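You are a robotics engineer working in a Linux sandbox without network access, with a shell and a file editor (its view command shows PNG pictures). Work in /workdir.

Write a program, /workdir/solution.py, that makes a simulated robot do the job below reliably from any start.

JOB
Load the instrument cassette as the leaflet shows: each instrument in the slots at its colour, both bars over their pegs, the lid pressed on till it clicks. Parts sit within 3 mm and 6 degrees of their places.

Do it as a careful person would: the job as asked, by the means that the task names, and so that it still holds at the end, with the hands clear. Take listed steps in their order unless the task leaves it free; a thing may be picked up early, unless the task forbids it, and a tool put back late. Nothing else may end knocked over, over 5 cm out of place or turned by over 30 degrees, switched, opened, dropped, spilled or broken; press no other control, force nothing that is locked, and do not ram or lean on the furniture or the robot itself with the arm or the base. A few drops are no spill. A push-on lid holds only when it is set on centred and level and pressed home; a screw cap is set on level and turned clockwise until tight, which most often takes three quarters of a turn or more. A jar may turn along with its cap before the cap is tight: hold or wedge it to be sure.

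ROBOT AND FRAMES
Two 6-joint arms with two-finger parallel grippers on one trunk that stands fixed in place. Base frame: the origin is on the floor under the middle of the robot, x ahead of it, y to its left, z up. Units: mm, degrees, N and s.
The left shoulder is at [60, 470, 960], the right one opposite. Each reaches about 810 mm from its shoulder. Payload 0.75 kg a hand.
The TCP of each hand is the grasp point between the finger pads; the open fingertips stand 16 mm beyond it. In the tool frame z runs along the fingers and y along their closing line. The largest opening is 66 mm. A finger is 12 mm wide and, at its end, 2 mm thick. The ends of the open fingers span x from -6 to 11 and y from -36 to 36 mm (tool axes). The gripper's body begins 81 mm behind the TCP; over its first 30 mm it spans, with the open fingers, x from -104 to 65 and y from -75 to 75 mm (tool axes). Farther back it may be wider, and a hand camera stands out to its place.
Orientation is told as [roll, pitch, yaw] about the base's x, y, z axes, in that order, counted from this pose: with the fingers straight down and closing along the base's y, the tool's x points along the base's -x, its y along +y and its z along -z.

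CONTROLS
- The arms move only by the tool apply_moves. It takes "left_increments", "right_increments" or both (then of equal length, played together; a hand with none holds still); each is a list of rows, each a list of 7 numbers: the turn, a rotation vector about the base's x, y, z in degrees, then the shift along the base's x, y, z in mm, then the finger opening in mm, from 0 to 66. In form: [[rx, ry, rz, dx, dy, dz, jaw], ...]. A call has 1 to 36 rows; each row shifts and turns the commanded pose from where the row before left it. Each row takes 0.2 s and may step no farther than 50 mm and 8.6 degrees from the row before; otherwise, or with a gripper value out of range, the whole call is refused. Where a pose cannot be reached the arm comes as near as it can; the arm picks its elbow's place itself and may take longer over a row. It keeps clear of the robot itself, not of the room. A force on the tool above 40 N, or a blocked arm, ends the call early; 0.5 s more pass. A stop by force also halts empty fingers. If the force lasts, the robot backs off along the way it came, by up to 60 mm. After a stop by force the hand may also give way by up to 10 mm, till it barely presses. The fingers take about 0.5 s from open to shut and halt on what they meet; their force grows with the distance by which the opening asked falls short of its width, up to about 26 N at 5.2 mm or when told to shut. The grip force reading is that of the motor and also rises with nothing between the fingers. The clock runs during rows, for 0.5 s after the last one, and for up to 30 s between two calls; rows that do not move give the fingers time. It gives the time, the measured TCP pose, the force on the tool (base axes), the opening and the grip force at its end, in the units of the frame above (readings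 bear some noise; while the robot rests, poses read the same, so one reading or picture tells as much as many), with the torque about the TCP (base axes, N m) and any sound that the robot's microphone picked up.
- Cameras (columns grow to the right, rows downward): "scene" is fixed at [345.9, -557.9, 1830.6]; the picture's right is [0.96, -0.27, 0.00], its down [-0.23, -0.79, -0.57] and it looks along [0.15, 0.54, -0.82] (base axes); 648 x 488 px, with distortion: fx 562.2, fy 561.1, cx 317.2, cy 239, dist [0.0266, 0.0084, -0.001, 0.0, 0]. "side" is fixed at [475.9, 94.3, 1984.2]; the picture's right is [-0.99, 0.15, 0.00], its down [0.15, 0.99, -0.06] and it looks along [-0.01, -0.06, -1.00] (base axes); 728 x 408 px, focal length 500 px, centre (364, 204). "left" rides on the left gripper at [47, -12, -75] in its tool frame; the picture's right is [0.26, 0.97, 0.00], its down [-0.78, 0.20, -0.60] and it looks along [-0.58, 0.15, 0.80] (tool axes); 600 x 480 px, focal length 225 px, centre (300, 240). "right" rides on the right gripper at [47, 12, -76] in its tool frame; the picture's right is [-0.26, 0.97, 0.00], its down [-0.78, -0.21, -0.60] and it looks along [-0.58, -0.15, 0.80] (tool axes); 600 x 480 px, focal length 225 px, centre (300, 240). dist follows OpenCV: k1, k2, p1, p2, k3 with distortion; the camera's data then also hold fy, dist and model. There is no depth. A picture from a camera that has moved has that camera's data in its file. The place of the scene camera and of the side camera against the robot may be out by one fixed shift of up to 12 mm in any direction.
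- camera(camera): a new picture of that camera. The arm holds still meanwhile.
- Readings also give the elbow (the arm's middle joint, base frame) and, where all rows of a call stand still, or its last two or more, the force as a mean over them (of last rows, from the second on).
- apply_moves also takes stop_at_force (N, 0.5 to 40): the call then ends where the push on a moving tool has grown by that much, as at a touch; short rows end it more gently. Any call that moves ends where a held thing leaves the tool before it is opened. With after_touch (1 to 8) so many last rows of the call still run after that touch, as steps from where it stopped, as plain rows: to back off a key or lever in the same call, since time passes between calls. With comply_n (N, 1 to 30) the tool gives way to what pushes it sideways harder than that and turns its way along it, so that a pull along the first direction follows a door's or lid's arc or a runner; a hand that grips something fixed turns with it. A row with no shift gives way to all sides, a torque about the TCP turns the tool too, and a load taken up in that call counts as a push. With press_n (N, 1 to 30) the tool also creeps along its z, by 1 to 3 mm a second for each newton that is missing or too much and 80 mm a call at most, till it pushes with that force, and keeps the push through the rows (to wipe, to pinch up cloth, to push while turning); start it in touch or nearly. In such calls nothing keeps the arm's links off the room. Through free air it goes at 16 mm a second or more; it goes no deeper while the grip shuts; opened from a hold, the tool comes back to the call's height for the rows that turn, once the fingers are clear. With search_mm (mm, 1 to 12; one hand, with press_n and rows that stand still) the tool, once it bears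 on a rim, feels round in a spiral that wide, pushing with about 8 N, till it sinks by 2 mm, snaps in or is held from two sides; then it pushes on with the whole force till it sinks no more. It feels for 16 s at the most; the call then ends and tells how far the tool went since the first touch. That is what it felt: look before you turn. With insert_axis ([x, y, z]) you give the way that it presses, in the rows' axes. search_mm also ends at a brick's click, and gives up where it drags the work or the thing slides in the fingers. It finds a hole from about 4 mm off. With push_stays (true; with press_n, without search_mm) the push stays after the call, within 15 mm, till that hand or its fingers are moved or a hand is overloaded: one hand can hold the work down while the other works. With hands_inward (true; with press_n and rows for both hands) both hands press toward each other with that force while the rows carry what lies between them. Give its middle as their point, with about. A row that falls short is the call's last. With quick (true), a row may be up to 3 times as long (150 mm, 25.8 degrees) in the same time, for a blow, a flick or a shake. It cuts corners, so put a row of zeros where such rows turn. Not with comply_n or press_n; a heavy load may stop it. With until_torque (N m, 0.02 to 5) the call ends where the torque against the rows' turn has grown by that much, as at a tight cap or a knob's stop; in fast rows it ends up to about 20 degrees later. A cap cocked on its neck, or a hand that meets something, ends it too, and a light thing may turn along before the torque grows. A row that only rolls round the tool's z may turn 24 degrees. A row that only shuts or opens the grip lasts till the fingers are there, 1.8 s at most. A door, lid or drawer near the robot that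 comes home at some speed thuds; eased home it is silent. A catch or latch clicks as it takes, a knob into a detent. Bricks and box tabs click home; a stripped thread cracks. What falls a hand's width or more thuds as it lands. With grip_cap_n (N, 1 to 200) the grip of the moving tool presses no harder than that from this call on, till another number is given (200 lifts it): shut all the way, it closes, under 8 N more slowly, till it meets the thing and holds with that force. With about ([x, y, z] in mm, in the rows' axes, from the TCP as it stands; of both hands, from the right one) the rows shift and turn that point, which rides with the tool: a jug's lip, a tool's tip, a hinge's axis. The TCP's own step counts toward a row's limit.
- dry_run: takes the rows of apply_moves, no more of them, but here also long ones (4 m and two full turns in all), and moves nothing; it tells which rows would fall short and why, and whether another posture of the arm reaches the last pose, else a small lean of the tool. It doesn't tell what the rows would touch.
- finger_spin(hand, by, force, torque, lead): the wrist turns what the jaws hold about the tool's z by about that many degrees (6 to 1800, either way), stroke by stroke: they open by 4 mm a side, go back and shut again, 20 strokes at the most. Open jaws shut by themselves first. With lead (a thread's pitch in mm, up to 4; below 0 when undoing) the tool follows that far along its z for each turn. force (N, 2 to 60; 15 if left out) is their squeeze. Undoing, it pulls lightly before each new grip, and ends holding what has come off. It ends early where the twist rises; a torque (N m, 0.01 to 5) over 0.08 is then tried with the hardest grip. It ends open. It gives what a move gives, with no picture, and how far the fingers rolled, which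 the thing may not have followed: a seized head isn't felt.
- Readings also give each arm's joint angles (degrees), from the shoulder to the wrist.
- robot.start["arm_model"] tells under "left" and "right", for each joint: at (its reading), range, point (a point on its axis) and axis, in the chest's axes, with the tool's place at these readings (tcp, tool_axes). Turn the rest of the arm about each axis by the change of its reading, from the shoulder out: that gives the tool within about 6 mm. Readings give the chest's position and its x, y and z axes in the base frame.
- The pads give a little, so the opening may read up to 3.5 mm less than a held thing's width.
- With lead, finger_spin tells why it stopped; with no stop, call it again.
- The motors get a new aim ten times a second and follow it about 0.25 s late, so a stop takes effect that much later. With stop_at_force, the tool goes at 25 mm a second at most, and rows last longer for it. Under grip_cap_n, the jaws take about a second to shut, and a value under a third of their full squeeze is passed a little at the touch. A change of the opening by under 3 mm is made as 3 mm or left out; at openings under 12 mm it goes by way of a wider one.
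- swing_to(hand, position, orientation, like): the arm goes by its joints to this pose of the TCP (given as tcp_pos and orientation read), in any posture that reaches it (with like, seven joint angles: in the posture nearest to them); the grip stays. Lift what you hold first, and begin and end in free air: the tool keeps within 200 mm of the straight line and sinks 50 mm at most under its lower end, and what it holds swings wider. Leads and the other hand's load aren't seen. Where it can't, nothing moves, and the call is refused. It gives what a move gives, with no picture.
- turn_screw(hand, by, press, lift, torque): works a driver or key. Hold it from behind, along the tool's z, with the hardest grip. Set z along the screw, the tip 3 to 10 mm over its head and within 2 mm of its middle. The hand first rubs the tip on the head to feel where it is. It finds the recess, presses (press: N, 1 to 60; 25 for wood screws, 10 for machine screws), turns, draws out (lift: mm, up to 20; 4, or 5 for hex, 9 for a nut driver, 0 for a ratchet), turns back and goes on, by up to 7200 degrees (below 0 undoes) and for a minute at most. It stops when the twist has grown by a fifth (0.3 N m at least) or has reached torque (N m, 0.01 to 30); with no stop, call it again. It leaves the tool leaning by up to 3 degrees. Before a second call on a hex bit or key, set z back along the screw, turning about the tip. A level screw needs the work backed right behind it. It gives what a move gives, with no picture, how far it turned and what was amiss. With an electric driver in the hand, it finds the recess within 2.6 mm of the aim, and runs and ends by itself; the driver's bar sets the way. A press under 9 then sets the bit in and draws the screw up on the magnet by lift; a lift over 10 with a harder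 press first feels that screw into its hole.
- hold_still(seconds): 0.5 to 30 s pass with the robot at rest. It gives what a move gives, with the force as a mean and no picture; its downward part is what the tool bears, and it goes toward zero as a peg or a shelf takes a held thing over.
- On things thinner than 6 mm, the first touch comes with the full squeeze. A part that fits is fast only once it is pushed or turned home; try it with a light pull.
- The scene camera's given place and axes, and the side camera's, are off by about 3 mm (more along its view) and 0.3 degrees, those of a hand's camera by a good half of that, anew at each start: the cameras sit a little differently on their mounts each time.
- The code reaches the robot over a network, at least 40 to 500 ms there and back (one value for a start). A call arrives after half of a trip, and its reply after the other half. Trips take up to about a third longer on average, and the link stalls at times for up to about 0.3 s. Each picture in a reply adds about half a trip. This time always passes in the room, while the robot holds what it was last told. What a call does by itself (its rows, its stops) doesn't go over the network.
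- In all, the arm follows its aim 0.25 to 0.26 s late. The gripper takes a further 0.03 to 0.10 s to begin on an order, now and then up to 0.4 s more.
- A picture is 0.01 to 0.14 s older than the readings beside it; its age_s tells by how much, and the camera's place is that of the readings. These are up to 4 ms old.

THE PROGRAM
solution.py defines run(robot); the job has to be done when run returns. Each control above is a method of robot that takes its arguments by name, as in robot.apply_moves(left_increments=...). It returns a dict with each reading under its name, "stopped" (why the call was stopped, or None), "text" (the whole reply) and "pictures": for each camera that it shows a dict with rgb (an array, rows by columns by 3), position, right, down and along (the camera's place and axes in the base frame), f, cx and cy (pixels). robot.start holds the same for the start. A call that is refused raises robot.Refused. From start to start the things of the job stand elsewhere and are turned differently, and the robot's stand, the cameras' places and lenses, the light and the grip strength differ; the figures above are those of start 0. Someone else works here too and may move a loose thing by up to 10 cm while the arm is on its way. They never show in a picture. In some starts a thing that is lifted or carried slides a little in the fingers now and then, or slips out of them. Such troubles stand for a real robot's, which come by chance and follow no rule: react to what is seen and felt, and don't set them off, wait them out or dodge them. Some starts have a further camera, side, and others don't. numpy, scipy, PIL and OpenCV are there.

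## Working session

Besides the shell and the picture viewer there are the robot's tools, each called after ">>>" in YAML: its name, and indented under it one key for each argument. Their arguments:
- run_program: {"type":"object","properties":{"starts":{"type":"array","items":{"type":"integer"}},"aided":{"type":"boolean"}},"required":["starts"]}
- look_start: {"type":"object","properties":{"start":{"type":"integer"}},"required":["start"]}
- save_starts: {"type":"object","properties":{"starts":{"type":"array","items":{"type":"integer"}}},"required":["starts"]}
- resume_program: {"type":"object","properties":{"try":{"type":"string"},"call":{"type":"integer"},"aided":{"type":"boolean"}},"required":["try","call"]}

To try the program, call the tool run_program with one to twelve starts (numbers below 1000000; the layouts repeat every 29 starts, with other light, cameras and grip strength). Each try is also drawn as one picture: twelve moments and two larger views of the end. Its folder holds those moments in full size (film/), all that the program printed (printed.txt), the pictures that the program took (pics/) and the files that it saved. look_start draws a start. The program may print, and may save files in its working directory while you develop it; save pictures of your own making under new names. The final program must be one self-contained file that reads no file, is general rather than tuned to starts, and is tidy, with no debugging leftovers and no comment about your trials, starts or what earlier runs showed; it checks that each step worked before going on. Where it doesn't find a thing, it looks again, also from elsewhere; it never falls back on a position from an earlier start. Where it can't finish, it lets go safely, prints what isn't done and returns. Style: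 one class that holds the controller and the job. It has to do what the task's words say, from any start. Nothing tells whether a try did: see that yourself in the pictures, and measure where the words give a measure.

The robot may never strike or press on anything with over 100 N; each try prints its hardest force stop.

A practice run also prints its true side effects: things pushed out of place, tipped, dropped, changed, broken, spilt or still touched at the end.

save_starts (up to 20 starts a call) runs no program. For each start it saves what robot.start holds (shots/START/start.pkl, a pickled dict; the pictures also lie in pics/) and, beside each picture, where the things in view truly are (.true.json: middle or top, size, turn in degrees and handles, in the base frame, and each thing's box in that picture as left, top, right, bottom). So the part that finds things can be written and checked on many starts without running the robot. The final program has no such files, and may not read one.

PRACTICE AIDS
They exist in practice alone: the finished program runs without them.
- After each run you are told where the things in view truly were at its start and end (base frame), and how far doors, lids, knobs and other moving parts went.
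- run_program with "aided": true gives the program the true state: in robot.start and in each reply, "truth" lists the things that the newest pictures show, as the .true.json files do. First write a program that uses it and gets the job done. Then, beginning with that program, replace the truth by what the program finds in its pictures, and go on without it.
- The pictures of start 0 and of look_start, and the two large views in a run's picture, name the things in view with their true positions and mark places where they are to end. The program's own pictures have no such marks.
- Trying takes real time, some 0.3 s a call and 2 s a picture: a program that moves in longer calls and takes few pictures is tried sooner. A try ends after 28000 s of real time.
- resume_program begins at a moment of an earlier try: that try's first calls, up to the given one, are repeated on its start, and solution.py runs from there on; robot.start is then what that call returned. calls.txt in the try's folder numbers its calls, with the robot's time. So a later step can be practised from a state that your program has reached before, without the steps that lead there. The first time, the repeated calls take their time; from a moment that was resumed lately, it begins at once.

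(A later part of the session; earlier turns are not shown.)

View /workdir/v/m1.png

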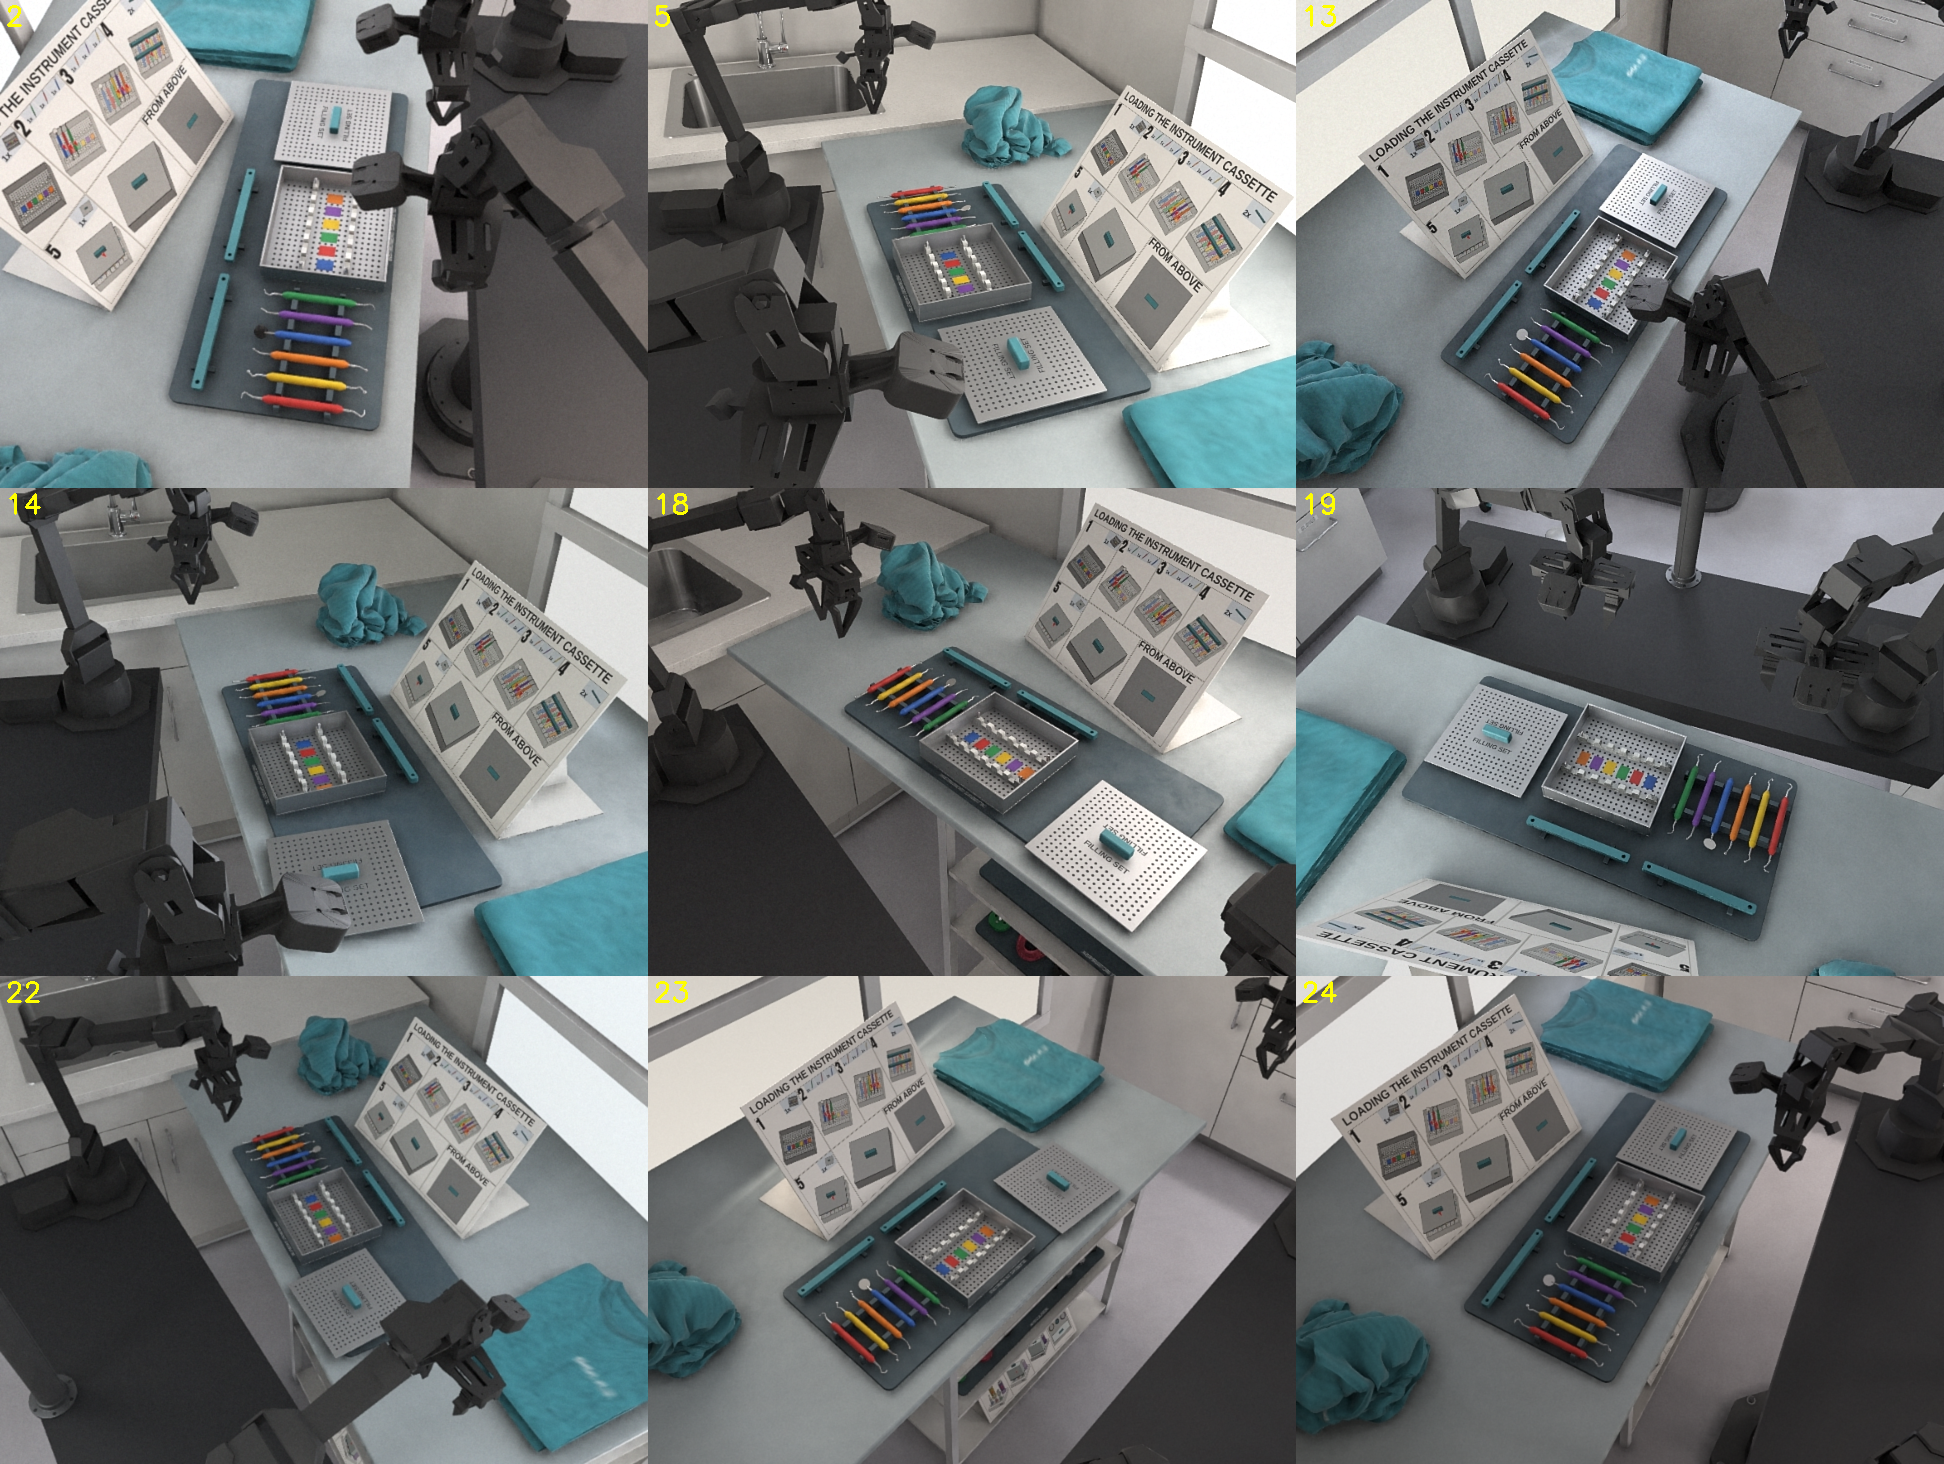

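```bash
cd /workdir && cat shots/23/pics/*.true.json | head -c 3000; echo; python3 - <<'E'
import pickle,json
for s in range(20,40):
    st=pickle.load(open(f'shots/{s}/start.pkl','rb'))
    print(s,list(st['pictures']),st['left_tcp_pos'],st['right_tcp_pos'],st['left_orientation'])
    T={}
    for c in st['pictures']:
        for t in json.load(open(f'shots/{s}/pics/000_{c}.true.json'))['things']:
            T[(t['name'],tuple(t['centre']))]=t
    print('   ',[(k[0],k[1],t.get('yaw')) for k,t in T.items() if 'cass' in k[0] or 'board' in k[0]])
E
python3 - <<'E'
import cv2,pickle,numpy as np
im=cv2.imread('/workdir/shots/5/pics/000_scene.png')
cv2.imwrite('/workdir/v/a.png',cv2.resize(im[70:380,380:648],None,fx=4,fy=4,interpolation=cv2.INTER_CUBIC))
im=cv2.imread('/workdir/shots/2/pics/000_scene.png')
cv2.imwrite('/workdir/v/b.png',cv2.resize(im[70:440,150:420],None,fx=4,fy=4,interpolation=cv2.INTER_CUBIC))
E
```

```text
{"time_s": 0.0, "things": [{"name": "blue mirror", "centre": [560.0, 302.0, 925.0], "size": [20.0, 138.0, 11.0], "yaw": -89.0, "tilt": 9, "foot_top_z": [918.0, 932.0], "box": [23, 285, 45, 316]}, {"name": "red explorer", "centre": [544.0, 395.0, 925.0], "size": [13.0, 164.0, 11.0], "yaw": -89.0, "tilt": 10, "foot_top_z": [918.0, 931.0], "box": [65, 268, 85, 299]}, {"name": "green scaler", "centre": [546.0, 240.0, 925.0], "size": [12.0, 164.0, 11.0], "yaw": -89.0, "tilt": 9, "foot_top_z": [919.0, 931.0]}, {"name": "yellow excavator", "centre": [545.0, 364.0, 925.0], "size": [11.0, 160.0, 11.0], "yaw": -89.0, "tilt": 10, "foot_top_z": [919.0, 931.0], "box": [44, 268, 72, 310]}, {"name": "purple plugger", "centre": [546.0, 271.0, 925.0], "size": [12.0, 162.0, 11.0], "yaw": -89.0, "tilt": 9, "foot_top_z": [918.0, 931.0]}, {"name": "orange burnisher", "centre":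 [545.0, 333.0, 925.0], "size": [11.0, 158.0, 11.0], "yaw": -89.0, "tilt": 9, "foot_top_z": [919.0, 931.0], "box": [28, 273, 57, 316]}, {"name": "retaining bar", "centre": [690.0, 308.0, 921.0], "size": [176.0, 14.0, 10.0], "yaw": -89.0, "tilt": 0, "foot_top_z": [916.0, 926.0], "box": [46, 324, 57, 332]}, {"name": "retaining bar", "centre": [692.0, 108.0, 921.0], "size": [176.0, 14.0, 10.0], "yaw": -89.0, "tilt": 0, "foot_top_z": [916.0, 926.0]}, {"name": "cassette lid", "centre": [525.0, -142.0, 920.0], "size": [190.0, 186.0, 28.0], "yaw": 177.0, "tilt": 3, "foot_top_z": [899.0, 940.0]}]}{"time_s": 0.0, "things": [{"name": "blue mirror", "centre": [560.0, 302.0, 925.0], "size": [20.0, 138.0, 11.0], "yaw": -89.0, "tilt": 9, "foot_top_z": [918.0, 932.0]}, {"name": "red explorer", "centre": [544.0, 395.0, 925.0], "size": [13.0, 164.0, 11.0], "yaw": -89.0, "tilt": 10, "foot_top_z": [918.0, 931.0]}, {"name": "green scaler", "centre": [546.0, 240.0, 925.0], "size": [12.0, 164.0, 11.0], "yaw": -89.0, "tilt": 9, "foot_top_z": [919.0, 931.0]}, {"name": "yellow excavator", "centre": [545.0, 364.0, 925.0], "size": [11.0, 160.0, 11.0], "yaw": -89.0, "tilt": 10, "foot_top_z": [919.0, 931.0]}, {"name": "purple plugger", "centre": [546.0, 271.0, 925.0], "size": [12.0, 162.0, 11.0], "yaw": -89.0, "tilt": 9, "foot_top_z": [918.0, 931.0]}, {"name": "orange burnisher", "centre": [545.0, 333.0, 925.0], "size": [11.0, 158.0, 11.0], "yaw": -89.0, "tilt": 9, "foot_top_z": [919.0, 931.0]}, {"name": "retaining bar", "centre": [690.0, 308.0, 921.0], "size": [176.0, 14.0, 10.0], "yaw": -89.0, "tilt": 0, "foot_top_z": [916.0, 926.0]}, {"name": "retaining bar", "centre": [692.0, 108.0, 921.0], "size": [176.0, 14.0, 10.0], "yaw": -89.0, "tilt": 0, "foot_top_z": [916.0, 926.0]}, {"name": "cassette lid",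 "centre": [525.0, -142.0, 920.0], "size": [190.0, 186.0, 28.0], "yaw": 177.0, "tilt": 3, "foot_top_z": [899.0, 940.0], "box": [489, 150, 600, 185]}]}{"time_s": 0.0, "things": [{"name": "blue mirror", "centre": [560.0, 302.0, 925.0], "size": [20.0, 138.0, 11.0], "yaw": -89.0, "tilt": 9, "foot_top_z": [918.0, 932.0], "box": [21
20 ['scene', 'right', 'left', 'side'] [296.6, 195.1, 1122.5] [299.9, -470.3, 1155.0] [0.9, 0.8, -0.1]
    [('cassette lid', (452.0, -213.0, 922.0), -95.0), ('instrument cassette', (451.0, 9.0, 927.0), -95.0), ('instrument board', (489.0, -6.0, 914.0), -95.0)]
21 ['scene', 'right', 'left', 'side'] [323.1, 266.5, 1122.8] [283.8, -52.6, 1122.8] [0.7, 0.9, -0.1]
    [('cassette lid', (452.0, -164.0, 922.0), -92.0), ('instrument cassette', (439.0, 57.0, 927.0), -92.0), ('instrument board', (478.0, 44.0, 914.0), -92.0)]
22 ['scene', 'right', 'left', 'side'] [319.8, 271.0, 1123.1] [300.0, -470.6, 1155.4] [0.7, 0.9, -0.1]
    [('cassette lid', (365.0, -162.0, 922.0), -92.0), ('instrument cassette', (431.0, 48.0, 927.0), -97.0), ('instrument board', (469.0, 32.0, 914.0), -97.0)]
23 ['scene', 'right', 'left', 'side'] [190.9, 703.0, 1118.5] [300.1, -470.0, 1155.2] [-0.9, 0.6, 0.2]
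    [('cassette lid', (525.0, -142.0, 920.0), 177.0)]
24 ['scene', 'right', 'left', 'side'] [220.4, 683.4, 1118.3] [280.3, -70.7, 1120.7] [-0.9, 0.7, 0.1]
    [('cassette lid', (497.0, -197.0, 922.0), -95.0), ('instrument cassette', (495.0, 24.0, 927.0), -95.0), ('instrument board', (534.0, 9.0, 914.0), -95.0)]
25 ['scene', 'right', 'left', 'side'] [283.2, 213.5, 1122.5] [300.3, -469.9, 1155.6] [0.9, 0.8, -0.2]
    [('cassette lid', (423.0, -196.0, 922.0), -94.0), ('instrument cassette', (451.0, 42.0, 927.0), -94.0), ('instrument board', (490.0, 28.0, 914.0), -94.0)]
26 ['scene', 'right', 'left', 'side'] [303.3, 184.2, 1122.3] [284.2, -50.1, 1121.0] [0.9, 0.8, -0.2]
    [('cassette lid', (448.0, -188.0, 922.0), -100.0), ('instrument cassette', (466.0, 33.0, 927.0), -100.0), ('instrument board', (503.0, 14.0, 914.0), -100.0)]
27 ['scene', 'right', 'left', 'side'] [328.8, 260.3, 1122.4] [283.1, -54.6, 1120.8] [0.8, 0.9, -0.1]
    [('cassette lid', (482.0, -163.0, 922.0), -82.0), ('instrument cassette', (431.0, 53.0, 927.0), -82.0), ('instrument board', (472.0, 47.0, 914.0), -82.0)]
28 ['scene', 'right', 'left', 'side'] [341.6, 325.8, 1122.7] [300.3, -470.5, 1155.8] [0.5, 1.1, -0.1]
    [('cassette lid', (575.0, -93.0, 922.0), -77.0), ('instrument cassette', (507.0, 118.0, 927.0), -77.0), ('instrument board', (549.0, 115.0, 914.0), -77.0)]
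29 ['scene', 'right', 'left', 'side'] [292.6, 200.6, 1122.6] [299.8, -470.8, 1155.2] [0.9, 0.7, -0.1]
    [('cassette lid', (471.0, -205.0, 920.0), -83.0), ('instrument cassette', (484.0, 46.0, 927.0), -86.0), ('instrument board', (524.0, 37.0, 914.0), -86.0)]
30 ['scene', 'right', 'left', 'side'] [292.4, 300.4, 1166.5] [299.8, -470.0, 1155.6] [0.7, 0.8, -0.1]
    [('cassette lid', (508.0, -114.0, 922.0), -82.0), ('instrument cassette', (457.0, 101.0, 927.0), -82.0), ('instrument board', (498.0, 95.0, 914.0), -82.0)]
31 ['scene', 'right', 'left', 'side'] [355.8, 325.0, 1123.1] [300.2, -470.3, 1155.4] [0.6, 1.0, -0.1]
    [('cassette lid', (431.0, -179.0, 922.0), -93.0), ('instrument cassette', (422.0, 43.0, 927.0), -93.0), ('instrument board', (461.0, 29.0, 914.0), -93.0)]
32 ['scene', 'right', 'left', 'side'] [323.5, 266.9, 1122.7] [299.8, -470.9, 1155.3] [0.8, 0.9, -0.1]
    [('cassette lid', (475.0, -159.0, 922.0), -96.0), ('instrument cassette', (477.0, 63.0, 927.0), -96.0), ('instrument board', (515.0, 47.0, 914.0), -96.0)]
33 ['scene', 'right', 'left', 'side'] [361.7, 401.1, 1123.0] [300.0, -470.7, 1155.4] [0.2, 1.2, 0.0]
    [('cassette lid', (535.0, -95.0, 922.0), -78.0), ('instrument cassette', (470.0, 117.0, 927.0), -78.0), ('instrument board', (512.0, 114.0, 914.0), -78.0)]
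34 ['scene', 'right', 'left', 'side'] [290.7, 344.7, 1123.1] [300.3, -469.6, 1156.0] [0.6, 1.0, -0.1]
    [('cassette lid', (526.0, -97.0, 922.0), -78.0), ('instrument cassette', (459.0, 115.0, 927.0), -78.0), ('instrument board', (500.0, 112.0, 914.0), -78.0)]
35 ['scene', 'right', 'left', 'side'] [354.4, 328.3, 1123.1] [300.2, -470.1, 1155.7] [0.5, 1.0, 0.0]
    [('cassette lid', (504.0, -111.0, 922.0), -80.0), ('instrument cassette', (447.0, 103.0, 927.0), -80.0), ('instrument board', (489.0, 98.0, 914.0), -80.0)]
36 ['scene', 'right', 'left', 'side'] [300.0, 187.8, 1122.6] [284.3, -51.7, 1121.0] [0.8, 0.8, -0.2]
    [('cassette lid', (504.0, -191.0, 922.0), -86.0), ('instrument cassette', (468.0, 27.0, 927.0), -86.0), ('instrument board', (509.0, 18.0, 914.0), -86.0)]
37 ['scene', 'right', 'left', 'side'] [301.8, 291.0, 1169.7] [300.1, -470.7, 1155.6] [0.6, 0.9, -0.1]
    [('cassette lid', (574.0, -94.0, 922.0), -75.0), ('instrument cassette', (498.0, 114.0, 927.0), -75.0), ('instrument board', (540.0, 113.0, 914.0), -75.0)]
38 ['scene', 'right', 'left', 'side'] [302.1, 186.6, 1122.2] [300.0, -469.9, 1155.6] [1.0, 0.8, -0.1]
    [('cassette lid', (426.0, -191.0, 922.0), -97.0), ('instrument cassette', (431.0, 30.0, 927.0), -97.0), ('instrument board', (469.0, 14.0, 914.0), -97.0)]
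39 ['scene', 'right', 'left', 'side'] [283.8, 212.4, 1122.8] [280.8, -66.8, 1121.3] [0.9, 0.8, -0.1]
    [('cassette lid', (478.0, -182.0, 922.0), -93.0), ('instrument cassette', (471.0, 40.0, 927.0), -93.0), ('instrument board', (511.0, 26.0, 914.0), -93.0)]
```

View /workdir/v/a.png

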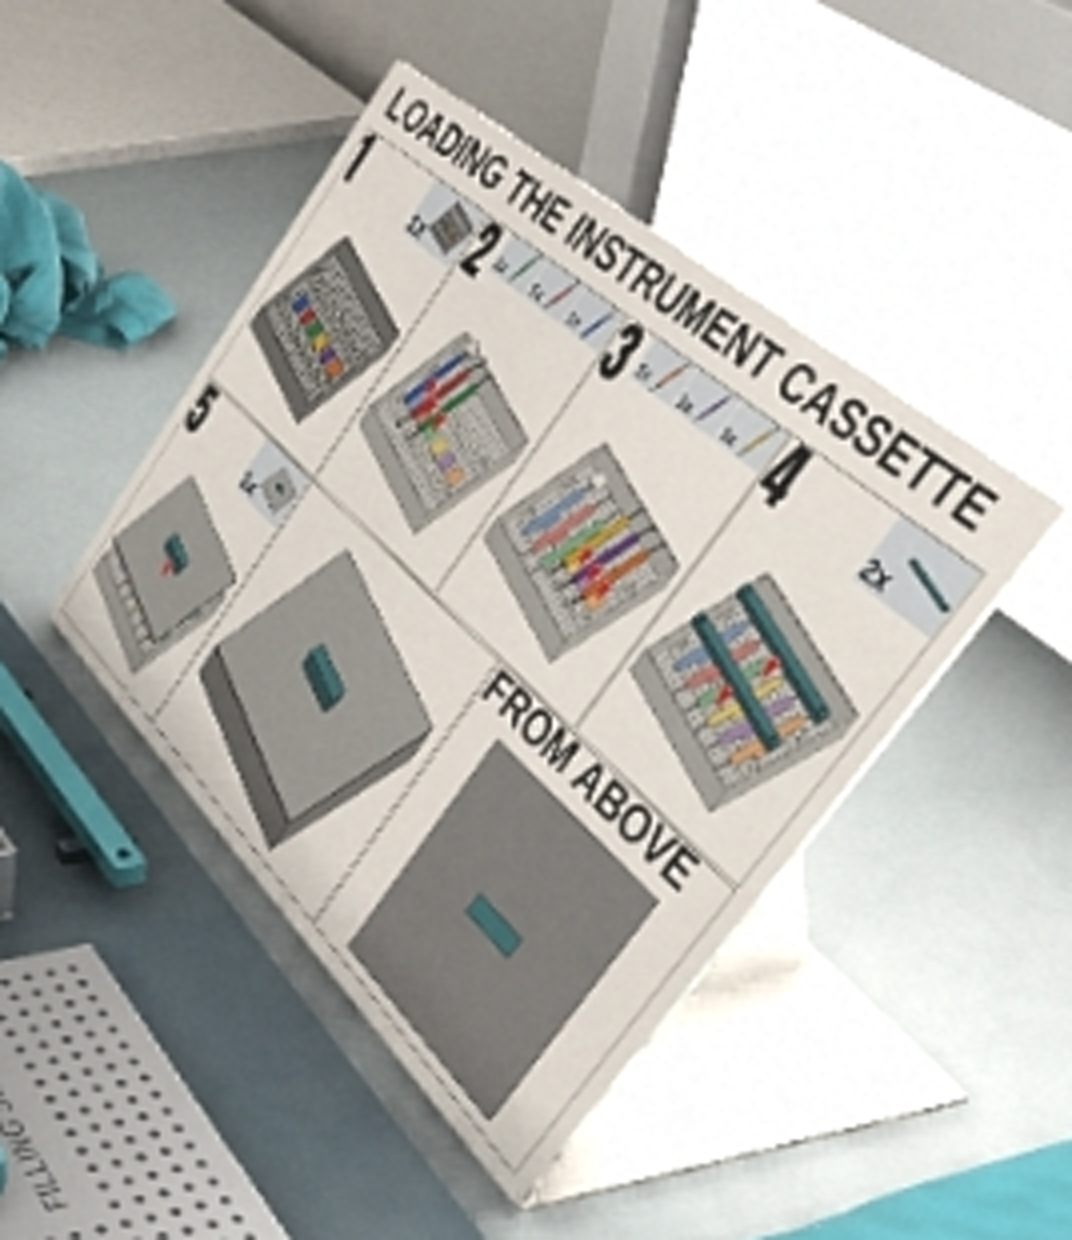

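View /workdir/v/b.png

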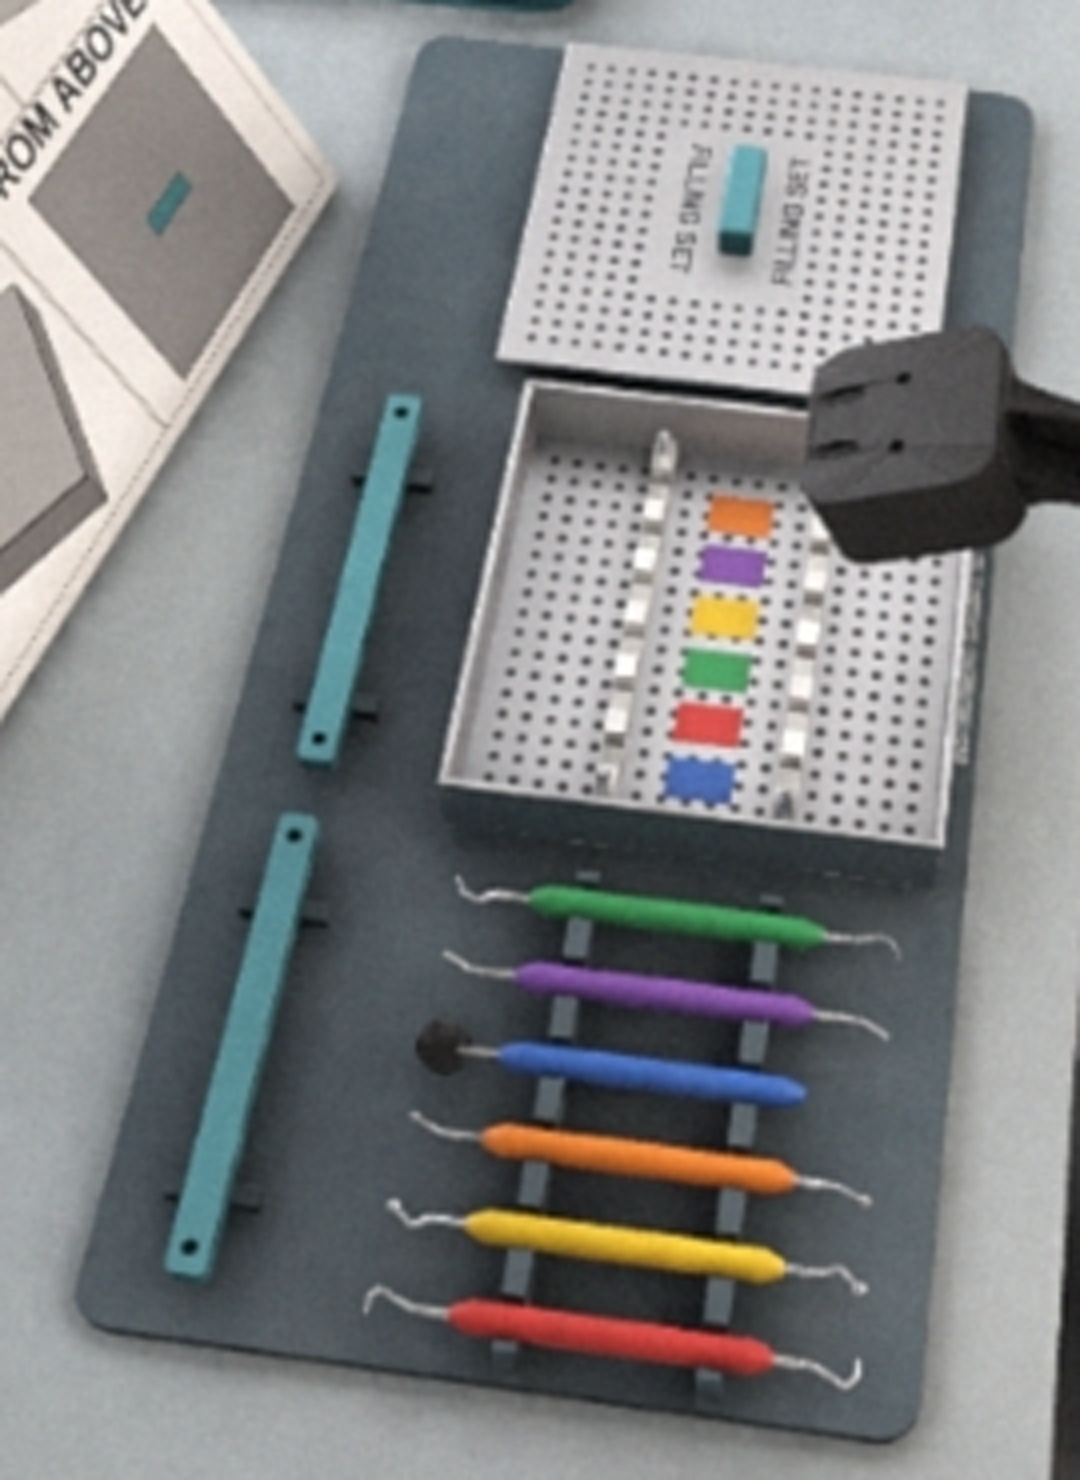

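```bash
cd /workdir && cat > solution.py <<'E'
import numpy as np, pickle, os, sys
from scipy.spatial.transform import Rotation as Rot
R0=np.diag([-1.,1,-1])
def ori(r): return Rot.from_euler('xyz',r,degrees=True).as_matrix()@R0
LOG=[]
def run(robot):
    print(os.getcwd(), [m for m in dir(robot) if not m.startswith('_')])
    st=robot.start
    print(list(st.keys()))
    T={t['name']:t for t in st['truth']} if isinstance(st.get('truth'),list) else None
    print(st.get('truth'))
    cmd={h:[np.array(st[h+'_tcp_pos']),ori(st[h+'_orientation'])] for h in('left','right')}
    def move(h,p,rpy,jaw=66,tag=''):
        p=np.array(p,float);R=ori(rpy)
        d=p-cmd[h][0]; rv=Rot.from_matrix(R@cmd[h][1].T).as_rotvec(degrees=True)
        n=int(max(2,np.ceil(np.linalg.norm(d)/25),np.ceil(np.linalg.norm(rv)/6)))
        rows=[list(rv/n)+list(d/n)+[jaw]]*n+[[0]*6+[jaw]]*2
        if tag: print(robot.dry_run(**{h+'_increments':rows})['text'])
        r=robot.apply_moves(**{h+'_increments':rows})
        cmd[h]=[p,R]
        print('cmd',p,rpy,'pics',list(r['pictures']));print(r['text'] if tag else (r[h+'_tcp_pos'],r[h+'_orientation'],r[h+'_wrist_force'],r[h+'_joint angles'],r['stopped']))
        return r
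    def pic(c):
        r=robot.camera(camera=c); LOG.append(r); return r
    c=np.array(T['instrument cassette']['centre'])
    move('left',c+[0,0,130],[0,-25,-30],tag='x')
    r=pic('left'); print(r['text'])
    move('left',c+[0,0,70],[-10,-25,0]); pic('left'); pic('scene')
    move('left',c+[0,0,50],[0,-25,0]); pic('left')
    move('left',c+[0,40,50],[0,-10,0]); pic('left')
    move('left',c+[-10,130,70],[0,0,0]); pic('left')
    move('left',c+[-10,220,60],[0,0,0]); pic('left')
    move('left',c+[-10,220,60],[0,-25,0],jaw=20); pic('left')
    move('left',c+[100,200,70],[0,-25,0]); pic('left')
    move('left',c+[80,80,80],[-15,-30,-30]); pic('left')
    move('left',c+[0,100,80],[-25,0,-90]); pic('left')
    move('left',c+[0,30,50],[-25,0,-90]); pic('left')
    move('left',c+[-100,100,150],[0,0,0]); pic('left')
    l=np.array(T['cassette lid']['centre'])
    move('right',l+[0,0,110],[0,0,0]); pic('right')
    move('right',l+[0,0,60],[0,-15,0]); pic('right')
    pickle.dump(LOG,open('log.pkl','wb'))
E
```

```text
(no output)
```

>>> run_program:
  starts: [2]
  aided: true

```text
start 2: the program ran to its end; ended at 33 s after 30 calls; force stops 0; side effects: none; picture: runs/004_start2/film.png
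truly, at the start (base frame, mm): blue mirror middle [445.0, 231.0, 925.0], turned -93.0 degrees; red explorer middle [435.0, 324.0, 925.0], turned -93.0 degrees; green scaler middle [428.0, 169.0, 925.0], turned -93.0 degrees; yellow excavator middle [433.0, 293.0, 925.0], turned -93.0 degrees; purple plugger middle [429.0, 200.0, 925.0], turned -93.0 degrees; orange burnisher middle [432.0, 262.0, 925.0], turned -93.0 degrees; retaining bar middle [576.0, 229.0, 921.0], turned -93.0 degrees; retaining bar middle [566.0, 29.0, 921.0], turned -93.0 degrees; cassette lid middle [431.0, -179.0, 922.0], turned -93.0 degrees; instrument cassette middle [422.0, 43.0, 927.0], turned -93.0 degrees; instrument board middle [461.0, 29.0, 914.0], turned -93.0 degrees
truly, at the end (base frame, mm): blue mirror middle [445.0, 231.0, 925.0], turned -93.0 degrees; red explorer middle [435.0, 324.0, 925.0], turned -93.0 degrees; green scaler middle [428.0, 169.0, 925.0], turned -93.0 degrees; yellow excavator middle [433.0, 293.0, 925.0], turned -93.0 degrees; purple plugger middle [429.0, 200.0, 925.0], turned -93.0 degrees; orange burnisher middle [432.0, 262.0, 925.0], turned -93.0 degrees; retaining bar middle [576.0, 229.0, 921.0], turned -93.0 degrees; retaining bar middle [566.0, 29.0, 921.0], turned -93.0 degrees; cassette lid middle [431.0, -179.0, 922.0], turned -93.0 degrees; instrument board middle [461.0, 29.0, 914.0], turned -93.0 degrees; instrument cassette middle [422.0, 43.0, 927.0], turned -93.0 degrees; leaflet middle [766.0, -20.0, 1033.0], turned -106.0 degrees; folded scrub top middle [696.0, -456.0, 909.0], turned -94.0 degrees; folded scrub top middle [690.0, -460.0, 929.0], turned -91.0 degrees
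5.9]
right_tcp_pos: [285.7, -46.5, 1121.4]
right_orientation: [-1.3, 0.5, 0.3]
right_wrist_force: [-0.7, -0.6, 0.2]
right_mean force: [-0.12, 0.0, 0.02]
right_moment: [0.01, 0.05, 0.04]
right_grip_width: 66.1
right_grip_force: 0.0
right_joint angles: [62.0, 37.9, 0.0, 19.8, -0.2, 123.7, 61.5]
right_elbow: [168.0, -265.9, 1159.8]
left joints allow a turn about the tool's z of: [190.0, -150.0]
chest position: [0.0, -0.1, 960.1]
chest axes: [[1.0, 0.0, 0.0], [0.0, 1.0, 0.0], [0.0, 0.0, 1.0]]
taken
cmd [422.  43. 997.] [-10, -25, 0] pics []
([422.9, 45.1, 996.4], [-10.0, -25.3, -0.1], [1.1, -1.0, 1.9], [54.4, 25.1, 0.0, 71.0, -15.8, 61.4, 56.8], None)
cmd [422.  43. 977.] [0, -25, 0] pics []
([420.7, 46.9, 971.8], [0.3, -24.8, -0.6], [-2.5, 5.1, 0.2], [56.8, 31.5, 0.0, 64.5, -21.8, 71.2, 61.0], None)
cmd [422.  83. 977.] [0, -10, 0] pics []
([418.1, 85.2, 963.6], [0.9, -9.3, -0.1], [-1.3, 0.6, -2.5], [49.9, 31.5, 0.0, 63.0, -7.7, 80.3, 50.8], None)
cmd [412. 173. 997.] [0, 0, 0] pics []
([412.6, 172.5, 987.5], [0.4, 0.5, 0.2], [3.8, -3.4, 1.4], [40.2, 21.5, 0.0, 74.3, 0.0, 84.9, 40.3], None)
cmd [412. 263. 987.] [0, 0, 0] pics []
([410.5, 263.9, 980.5], [0.2, 0.7, 0.1], [3.6, -2.1, 0.5], [30.4, 11.0, 0.0, 91.1, 0.2, 78.7, 30.4], None)
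cmd [412. 263. 987.] [0, -25, 0] pics []
([411.5, 264.5, 982.3], [0.2, -24.4, -0.5], [2.6, -2.3, 0.7], [37.4, -0.9, 0.0, 109.8, -18.4, 52.8, 45.7], None)
cmd [522. 243. 997.] [0, -25, 0] pics []
([517.4, 245.3, 992.2], [-0.1, -24.4, -0.2], [-3.7, 1.1, -0.4], [30.9, 16.5, 0.0, 84.4, -14.2, 58.5, 35.8], None)
cmd [ 502.  123. 1007.] [-15, -30, -30] pics []
([499.4, 128.6, 1000.8], [-15.8, -28.9, -29.4], [-3.6, 2.8, -0.4], [32.8, 20.9, 0.0, 78.7, 18.1, 52.1, -8.4], None)
cmd [ 422.  143. 1007.] [-25, 0, -90] pics []
([421.2, 145.7, 1003.7], [-26.8, 0.2, -88.9], [-5.9, 4.3, -2.1], [35.7, 47.8, 0.0, 29.8, 18.6, 123.2, -45.9], None)
cmd [422.  73. 977.] [-25, 0, -90] pics []
([419.1, 128.1, 995.5], [-26.7, 0.2, -89.5], [-4.5, 3.5, -0.4], [37.3, 52.9, 0.0, 21.5, 19.6, 125.7, -43.5], None)
cmd [ 322.  143. 1077.] [0, 0, 0] pics []
([322.7, 196.1, 1092.4], [0.5, 0.2, -0.4], [1.1, -1.4, 0.3], [46.3, 4.7, 0.0, 78.1, -0.2, 97.8, 45.9], None)
cmd [ 431. -179. 1032.] [0, 0, 0] pics []
([429.8, -179.7, 1031.3], [0.3, 0.4, -0.1], [3.0, 2.6, 1.4], [37.9, 22.9, 0.0, 63.7, 0.5, 93.6, 38.0], None)
cmd [ 431. -179.  982.] [0, -15, 0] pics []
([430.5, -182.4, 978.5], [0.0, -14.1, 0.6], [3.5, 3.0, 1.1], [41.7, 15.5, 0.0, 86.2, -9.9, 67.9, 43.9], None)
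```

```bash
cd /workdir/runs/004_start2 && ls -R . | head -80; head -c 5000 printed.txt; cat calls.txt | head -8
```

```text
.:
calls.txt
film
film.png
log.pkl
pics
printed.txt
solution.py

./film:
00_0s.png
01_5s.png
02_5s.png
03_5s.png
04_11s.png
05_11s.png
06_17s.png
07_17s.png
08_23s.png
09_28s.png
10_28s.png
11_33s.png

./pics:
000_left.json
000_left.png
000_right.json
000_right.png
000_scene.json
000_scene.png
000_side.json
000_side.png
003_left.json
003_left.png
006_left.json
006_left.png
007_scene.json
007_scene.png
009_left.json
009_left.png
011_left.json
011_left.png
014_left.json
014_left.png
016_left.json
016_left.png
018_left.json
018_left.png
021_left.json
021_left.png
023_left.json
023_left.png
026_left.json
026_left.png
028_left.json
028_left.png
031_left.json
031_left.png
033_right.json
033_right.png
035_right.json
035_right.png
/workdir/runs/004_start2 ['Refused', 'start']
['stopped', 'text', 'time_s', 'left_tcp_pos', 'left_orientation', 'left_wrist_force', 'left_moment', 'left_grip_width', 'left_grip_force', 'left_joint angles', 'left_elbow', 'right_tcp_pos', 'right_orientation', 'right_wrist_force', 'right_moment', 'right_grip_width', 'right_grip_force', 'right_joint angles', 'right_elbow', 'chest position', 'chest axes', 'truth', 'pictures', 'arm_model']
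[{'name': 'blue mirror', 'centre': [445.0, 231.0, 925.0], 'size': [20.0, 138.0, 11.0], 'yaw': -93.0, 'tilt': 9, 'foot_top_z': [918.0, 932.0]}, {'name': 'red explorer', 'centre': [435.0, 324.0, 925.0], 'size': [13.0, 164.0, 11.0], 'yaw': -93.0, 'tilt': 10, 'foot_top_z': [918.0, 931.0]}, {'name': 'green scaler', 'centre': [428.0, 169.0, 925.0], 'size': [12.0, 164.0, 11.0], 'yaw': -93.0, 'tilt': 9, 'foot_top_z': [919.0, 931.0]}, {'name': 'yellow excavator', 'centre': [433.0, 293.0, 925.0], 'size': [11.0, 160.0, 11.0], 'yaw': -93.0, 'tilt': 10, 'foot_top_z': [919.0, 931.0]}, {'name': 'purple plugger', 'centre': [429.0, 200.0, 925.0], 'size': [12.0, 162.0, 11.0], 'yaw': -93.0, 'tilt': 9, 'foot_top_z': [918.0, 931.0]}, {'name': 'orange burnisher', 'centre': [432.0, 262.0, 925.0], 'size': [11.0, 158.0, 11.0], 'yaw': -93.0, 'tilt': 9, 'foot_top_z': [919.0, 931.0]}, {'name': 'retaining bar', 'centre': [576.0, 229.0, 921.0], 'size': [176.0, 14.0, 10.0], 'yaw': -93.0, 'tilt': 0, 'foot_top_z': [916.0, 926.0]}, {'name': 'retaining bar', 'centre': [566.0, 29.0, 921.0], 'size': [176.0, 14.0, 10.0], 'yaw': -93.0, 'tilt': 0, 'foot_top_z': [916.0, 926.0]}, {'name': 'cassette lid', 'centre': [431.0, -179.0, 922.0], 'size': [190.0, 186.0, 28.0], 'yaw': -93.0, 'tilt': 0, 'foot_top_z': [908.0, 936.0]}, {'name': 'instrument cassette', 'centre': [422.0, 43.0, 927.0], 'size': [190.0, 186.0, 38.0], 'yaw': -93.0, 'tilt': 0, 'foot_top_z': [908.0, 946.0]}, {'name': 'instrument board', 'centre': [461.0, 29.0, 914.0], 'size': [620.0, 290.0, 29.0], 'yaw': -93.0, 'tilt': 0, 'foot_top_z': [900.0, 928.0]}]
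every row is in reach
cmd [ 422.   43. 1057.] [0, -25, -30] pics []
time_s: 3.1
left_tcp_pos: [420.2, 47.0, 1050.5]
left_orientation: [-0.4, -24.0, -29.3]
left_wrist_force: [-2.7, 3.6, -1.2]
left_mean force: [-2.74, 3.74, -1.71]
left_moment: [0.06, 0.07, 0.01]
left_grip_width: 66.1
left_grip_force: 0.0
left_joint angles: [52.8, 25.1, 0.0, 59.8, -9.3, 73.0, 24.3]
left_elbow: [170.1, 325.9, 1205.9]
right_tcp_pos: [285.7, -46.5, 1121.4]
right_orientation: [-1.3, 0.5, 0.3]
right_wrist_force: [-0.7, -0.6, 0.2]
right_mean force: [-0.12, 0.0, 0.02]
right_moment: [0.01, 0.05, 0.04]
right_grip_width: 66.1
right_grip_force: 0.0
right_joint angles: [62.0, 37.9, 0.0, 19.8, -0.2, 123.7, 61.5]
right_elbow: [168.0, -265.9, 1159.8]
left joints allow a turn about the tool's z of: [190.0, -150.0]
chest position: [0.0, -0.1, 960.1]
chest axes: [[1.0, 0.0, 0.0], [0.0, 1.0, 0.0], [0.0, 0.0, 1.0]]
taken
cmd [422.  43. 997.] [-10, -25, 0] pics []
([422.9, 45.1, 996.4], [-10.0, -25.3, -0.1], [1.1, -1.0, 1.9], [54.4, 25.1, 0.0, 71.0, -15.8, 61.4, 56.8], None)
cmd [422.  43. 977.] [0, -25, 0] pics []
([420.7, 46.9, 971.8], [0.3, -24.8, -0.6], [-2.5, 5.1, 0.2], [56.8, 31.5, 0.0, 64.5, -21.8, 71.2, 61.0], None)
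cmd [422.  83. 977.] [0, -10, 0] pics []
([418.1, 85.2, 963.6], [0.9, -9.3, -0.1], [-1.3, 0.6, -2.5], [49.9, 31.5, 0.0, 63.0, -7.7, 80.3, 50.8], None)
cmd [412. 173. 997.] [0, 0, 0] pics []
([412.6, 172.5, 987.5], [0.4, 0.5, 0.2], [3.8, -3.4, 1.4], [40.2, 21.5, 0.0, 74.3, 0.0, 84.9, 40.3], None)
cmd [412. 263. 987.] [0, 0, 0] pics []
([410.5, 263.9, 980.5], [0.2, 0.7, 0.1], [3.6, -2.1, 0.5], [30.4, 11.0, 0.0, 91.1, 0.2, 78.7, 30.4], None)
cmd [412. 263. 987.] [0, -25, 0] pics []
([411.5, 264.5, 982.3], [0.2, -24.4, -0.5], [2.6, -2.3, 0.7], [37.4, -0.9, 0.0, 109.8, -18.4, 52.8, 45.7], None)
cmd [522. 243. 997.] [0, -25, 0] pics []
([517.4, 245.3, 992.2], [-0.1, -24.4, -0.2], [-3.7, 1.1, -0.4], [30.9, 16.5, 0.0, 84.4, -14.2, 58.5, 35.8], None)
cmd [ 502.  123. 1007.] [-15, -30, -30] pics []
([499.4, 128.6, 1000.8], [-15.8, -28.9, -29.4], [-3.6, 2.8, -0.4], [32.8, 20.9, 0.0, 78.7, 18.1, 52.1, -8.4], None)
cmd [ 422.  143. 1007.] [-25, 0, -90] pics []
([421.2, 145.7, 1003.7], [-26.8, 0.2, -88.9], [-5.9, 4.3, -2.1], [35.7, 47.8, 0.0, 29.8, 18.6, 123.2, -45.9], None)
cmd [422.  73. 977.] [-25, 0, -90] pics []
([419.1, 128.1, 995.5], [-26.7, 0.2, -89.5], [-4.5, 3.5, -0.4], [37.3, 52.9, 0.0, 21.5, 19.6, 125.7, -43.5], None)
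cmd [ 322.  143. 1077.] [0, 0, 0] pics []
([322.7, 196.1, 1092.4], [0.5, 0.2, -0.4], [1.1, -1.4, 0.3], [46.3, 4.7, 0.0, 78.1, -0.2, 97.8, 45.9], None)
cmd [ 431. -179. 1032.] [0, 0, 0] pics []
([429.8, -179.7, 1031.3], [0.3, 0.4, -0.1], [3.0, 2.6, 1.4], [37.9, 22.9, 0.0, 63.7, 0.5, 93.6, 38.0], None)
cmd [ 431. -179.  982.] [0, -15, 0] pics []
([430.5, -182.4, 978.5], [0.0, -14.1, 0.6], [3.5, 3.0, 1.1], [41.7, 15.5, 0.0, 86.2, -9.9, 67.9, 43.9], None)
1 0.1 s dry_run
2 3.1 s apply_moves
3 3.1 s camera
4 5.2 s apply_moves
5 5.3 s camera
6 5.4 s camera
7 6.9 s apply_moves
8 7.0 s camera
```

View /workdir/runs/004_start2/film.png

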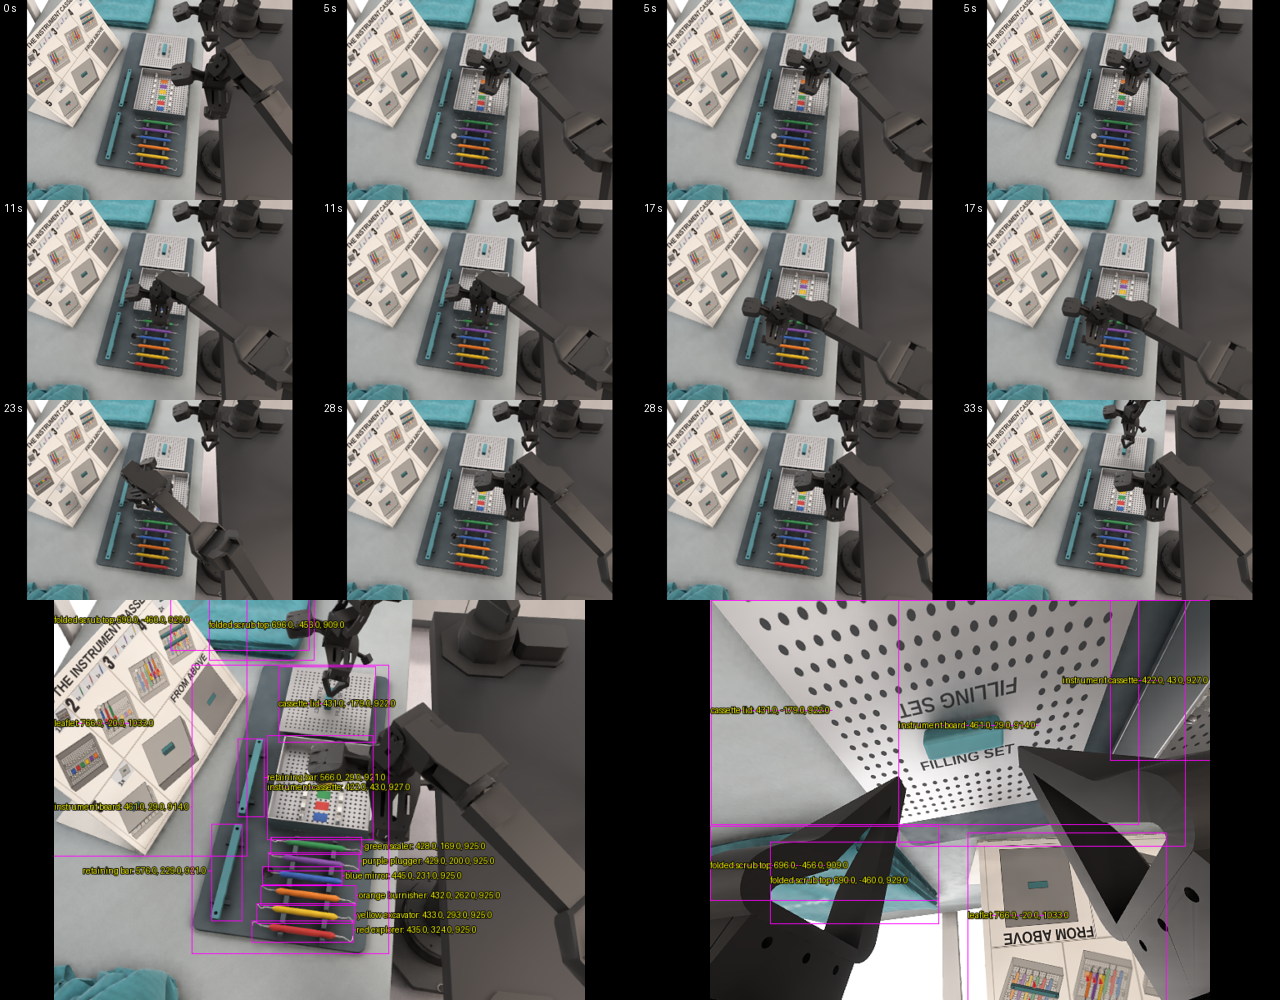

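```bash
cd /workdir && cat > grid.py <<'E'
import sys,cv2,numpy as np
out=sys.argv[1]; n=int(sys.argv[2]); sc=float(sys.argv[3])
ims=[]
for f in sys.argv[4:]:
    im=cv2.imread(f); im=cv2.resize(im,None,fx=sc,fy=sc,interpolation=cv2.INTER_CUBIC if sc>1 else cv2.INTER_AREA); cv2.putText(im,f.split('/')[-1][:-4],(5,18),0,0.55,(0,255,255),1); ims.append(im)
H=max(i.shape[0] for i in ims);W=max(i.shape[1] for i in ims)
ims=[cv2.copyMakeBorder(i,0,H-i.shape[0],0,W-i.shape[1],0) for i in ims]
while len(ims)%n: ims.append(ims[0]*0)
cv2.imwrite(out,np.vstack([np.hstack(ims[i:i+n]) for i in range(0,len(ims),n)]))
E
P=runs/004_start2/pics; python3 grid.py v/a.png 2 1.5 $P/003_left.png $P/006_left.png $P/009_left.png $P/011_left.png; python3 grid.py v/b.png 2 1.5 $P/016_left.png $P/018_left.png $P/021_left.png $P/023_left.png
```

```text
(no output)
```

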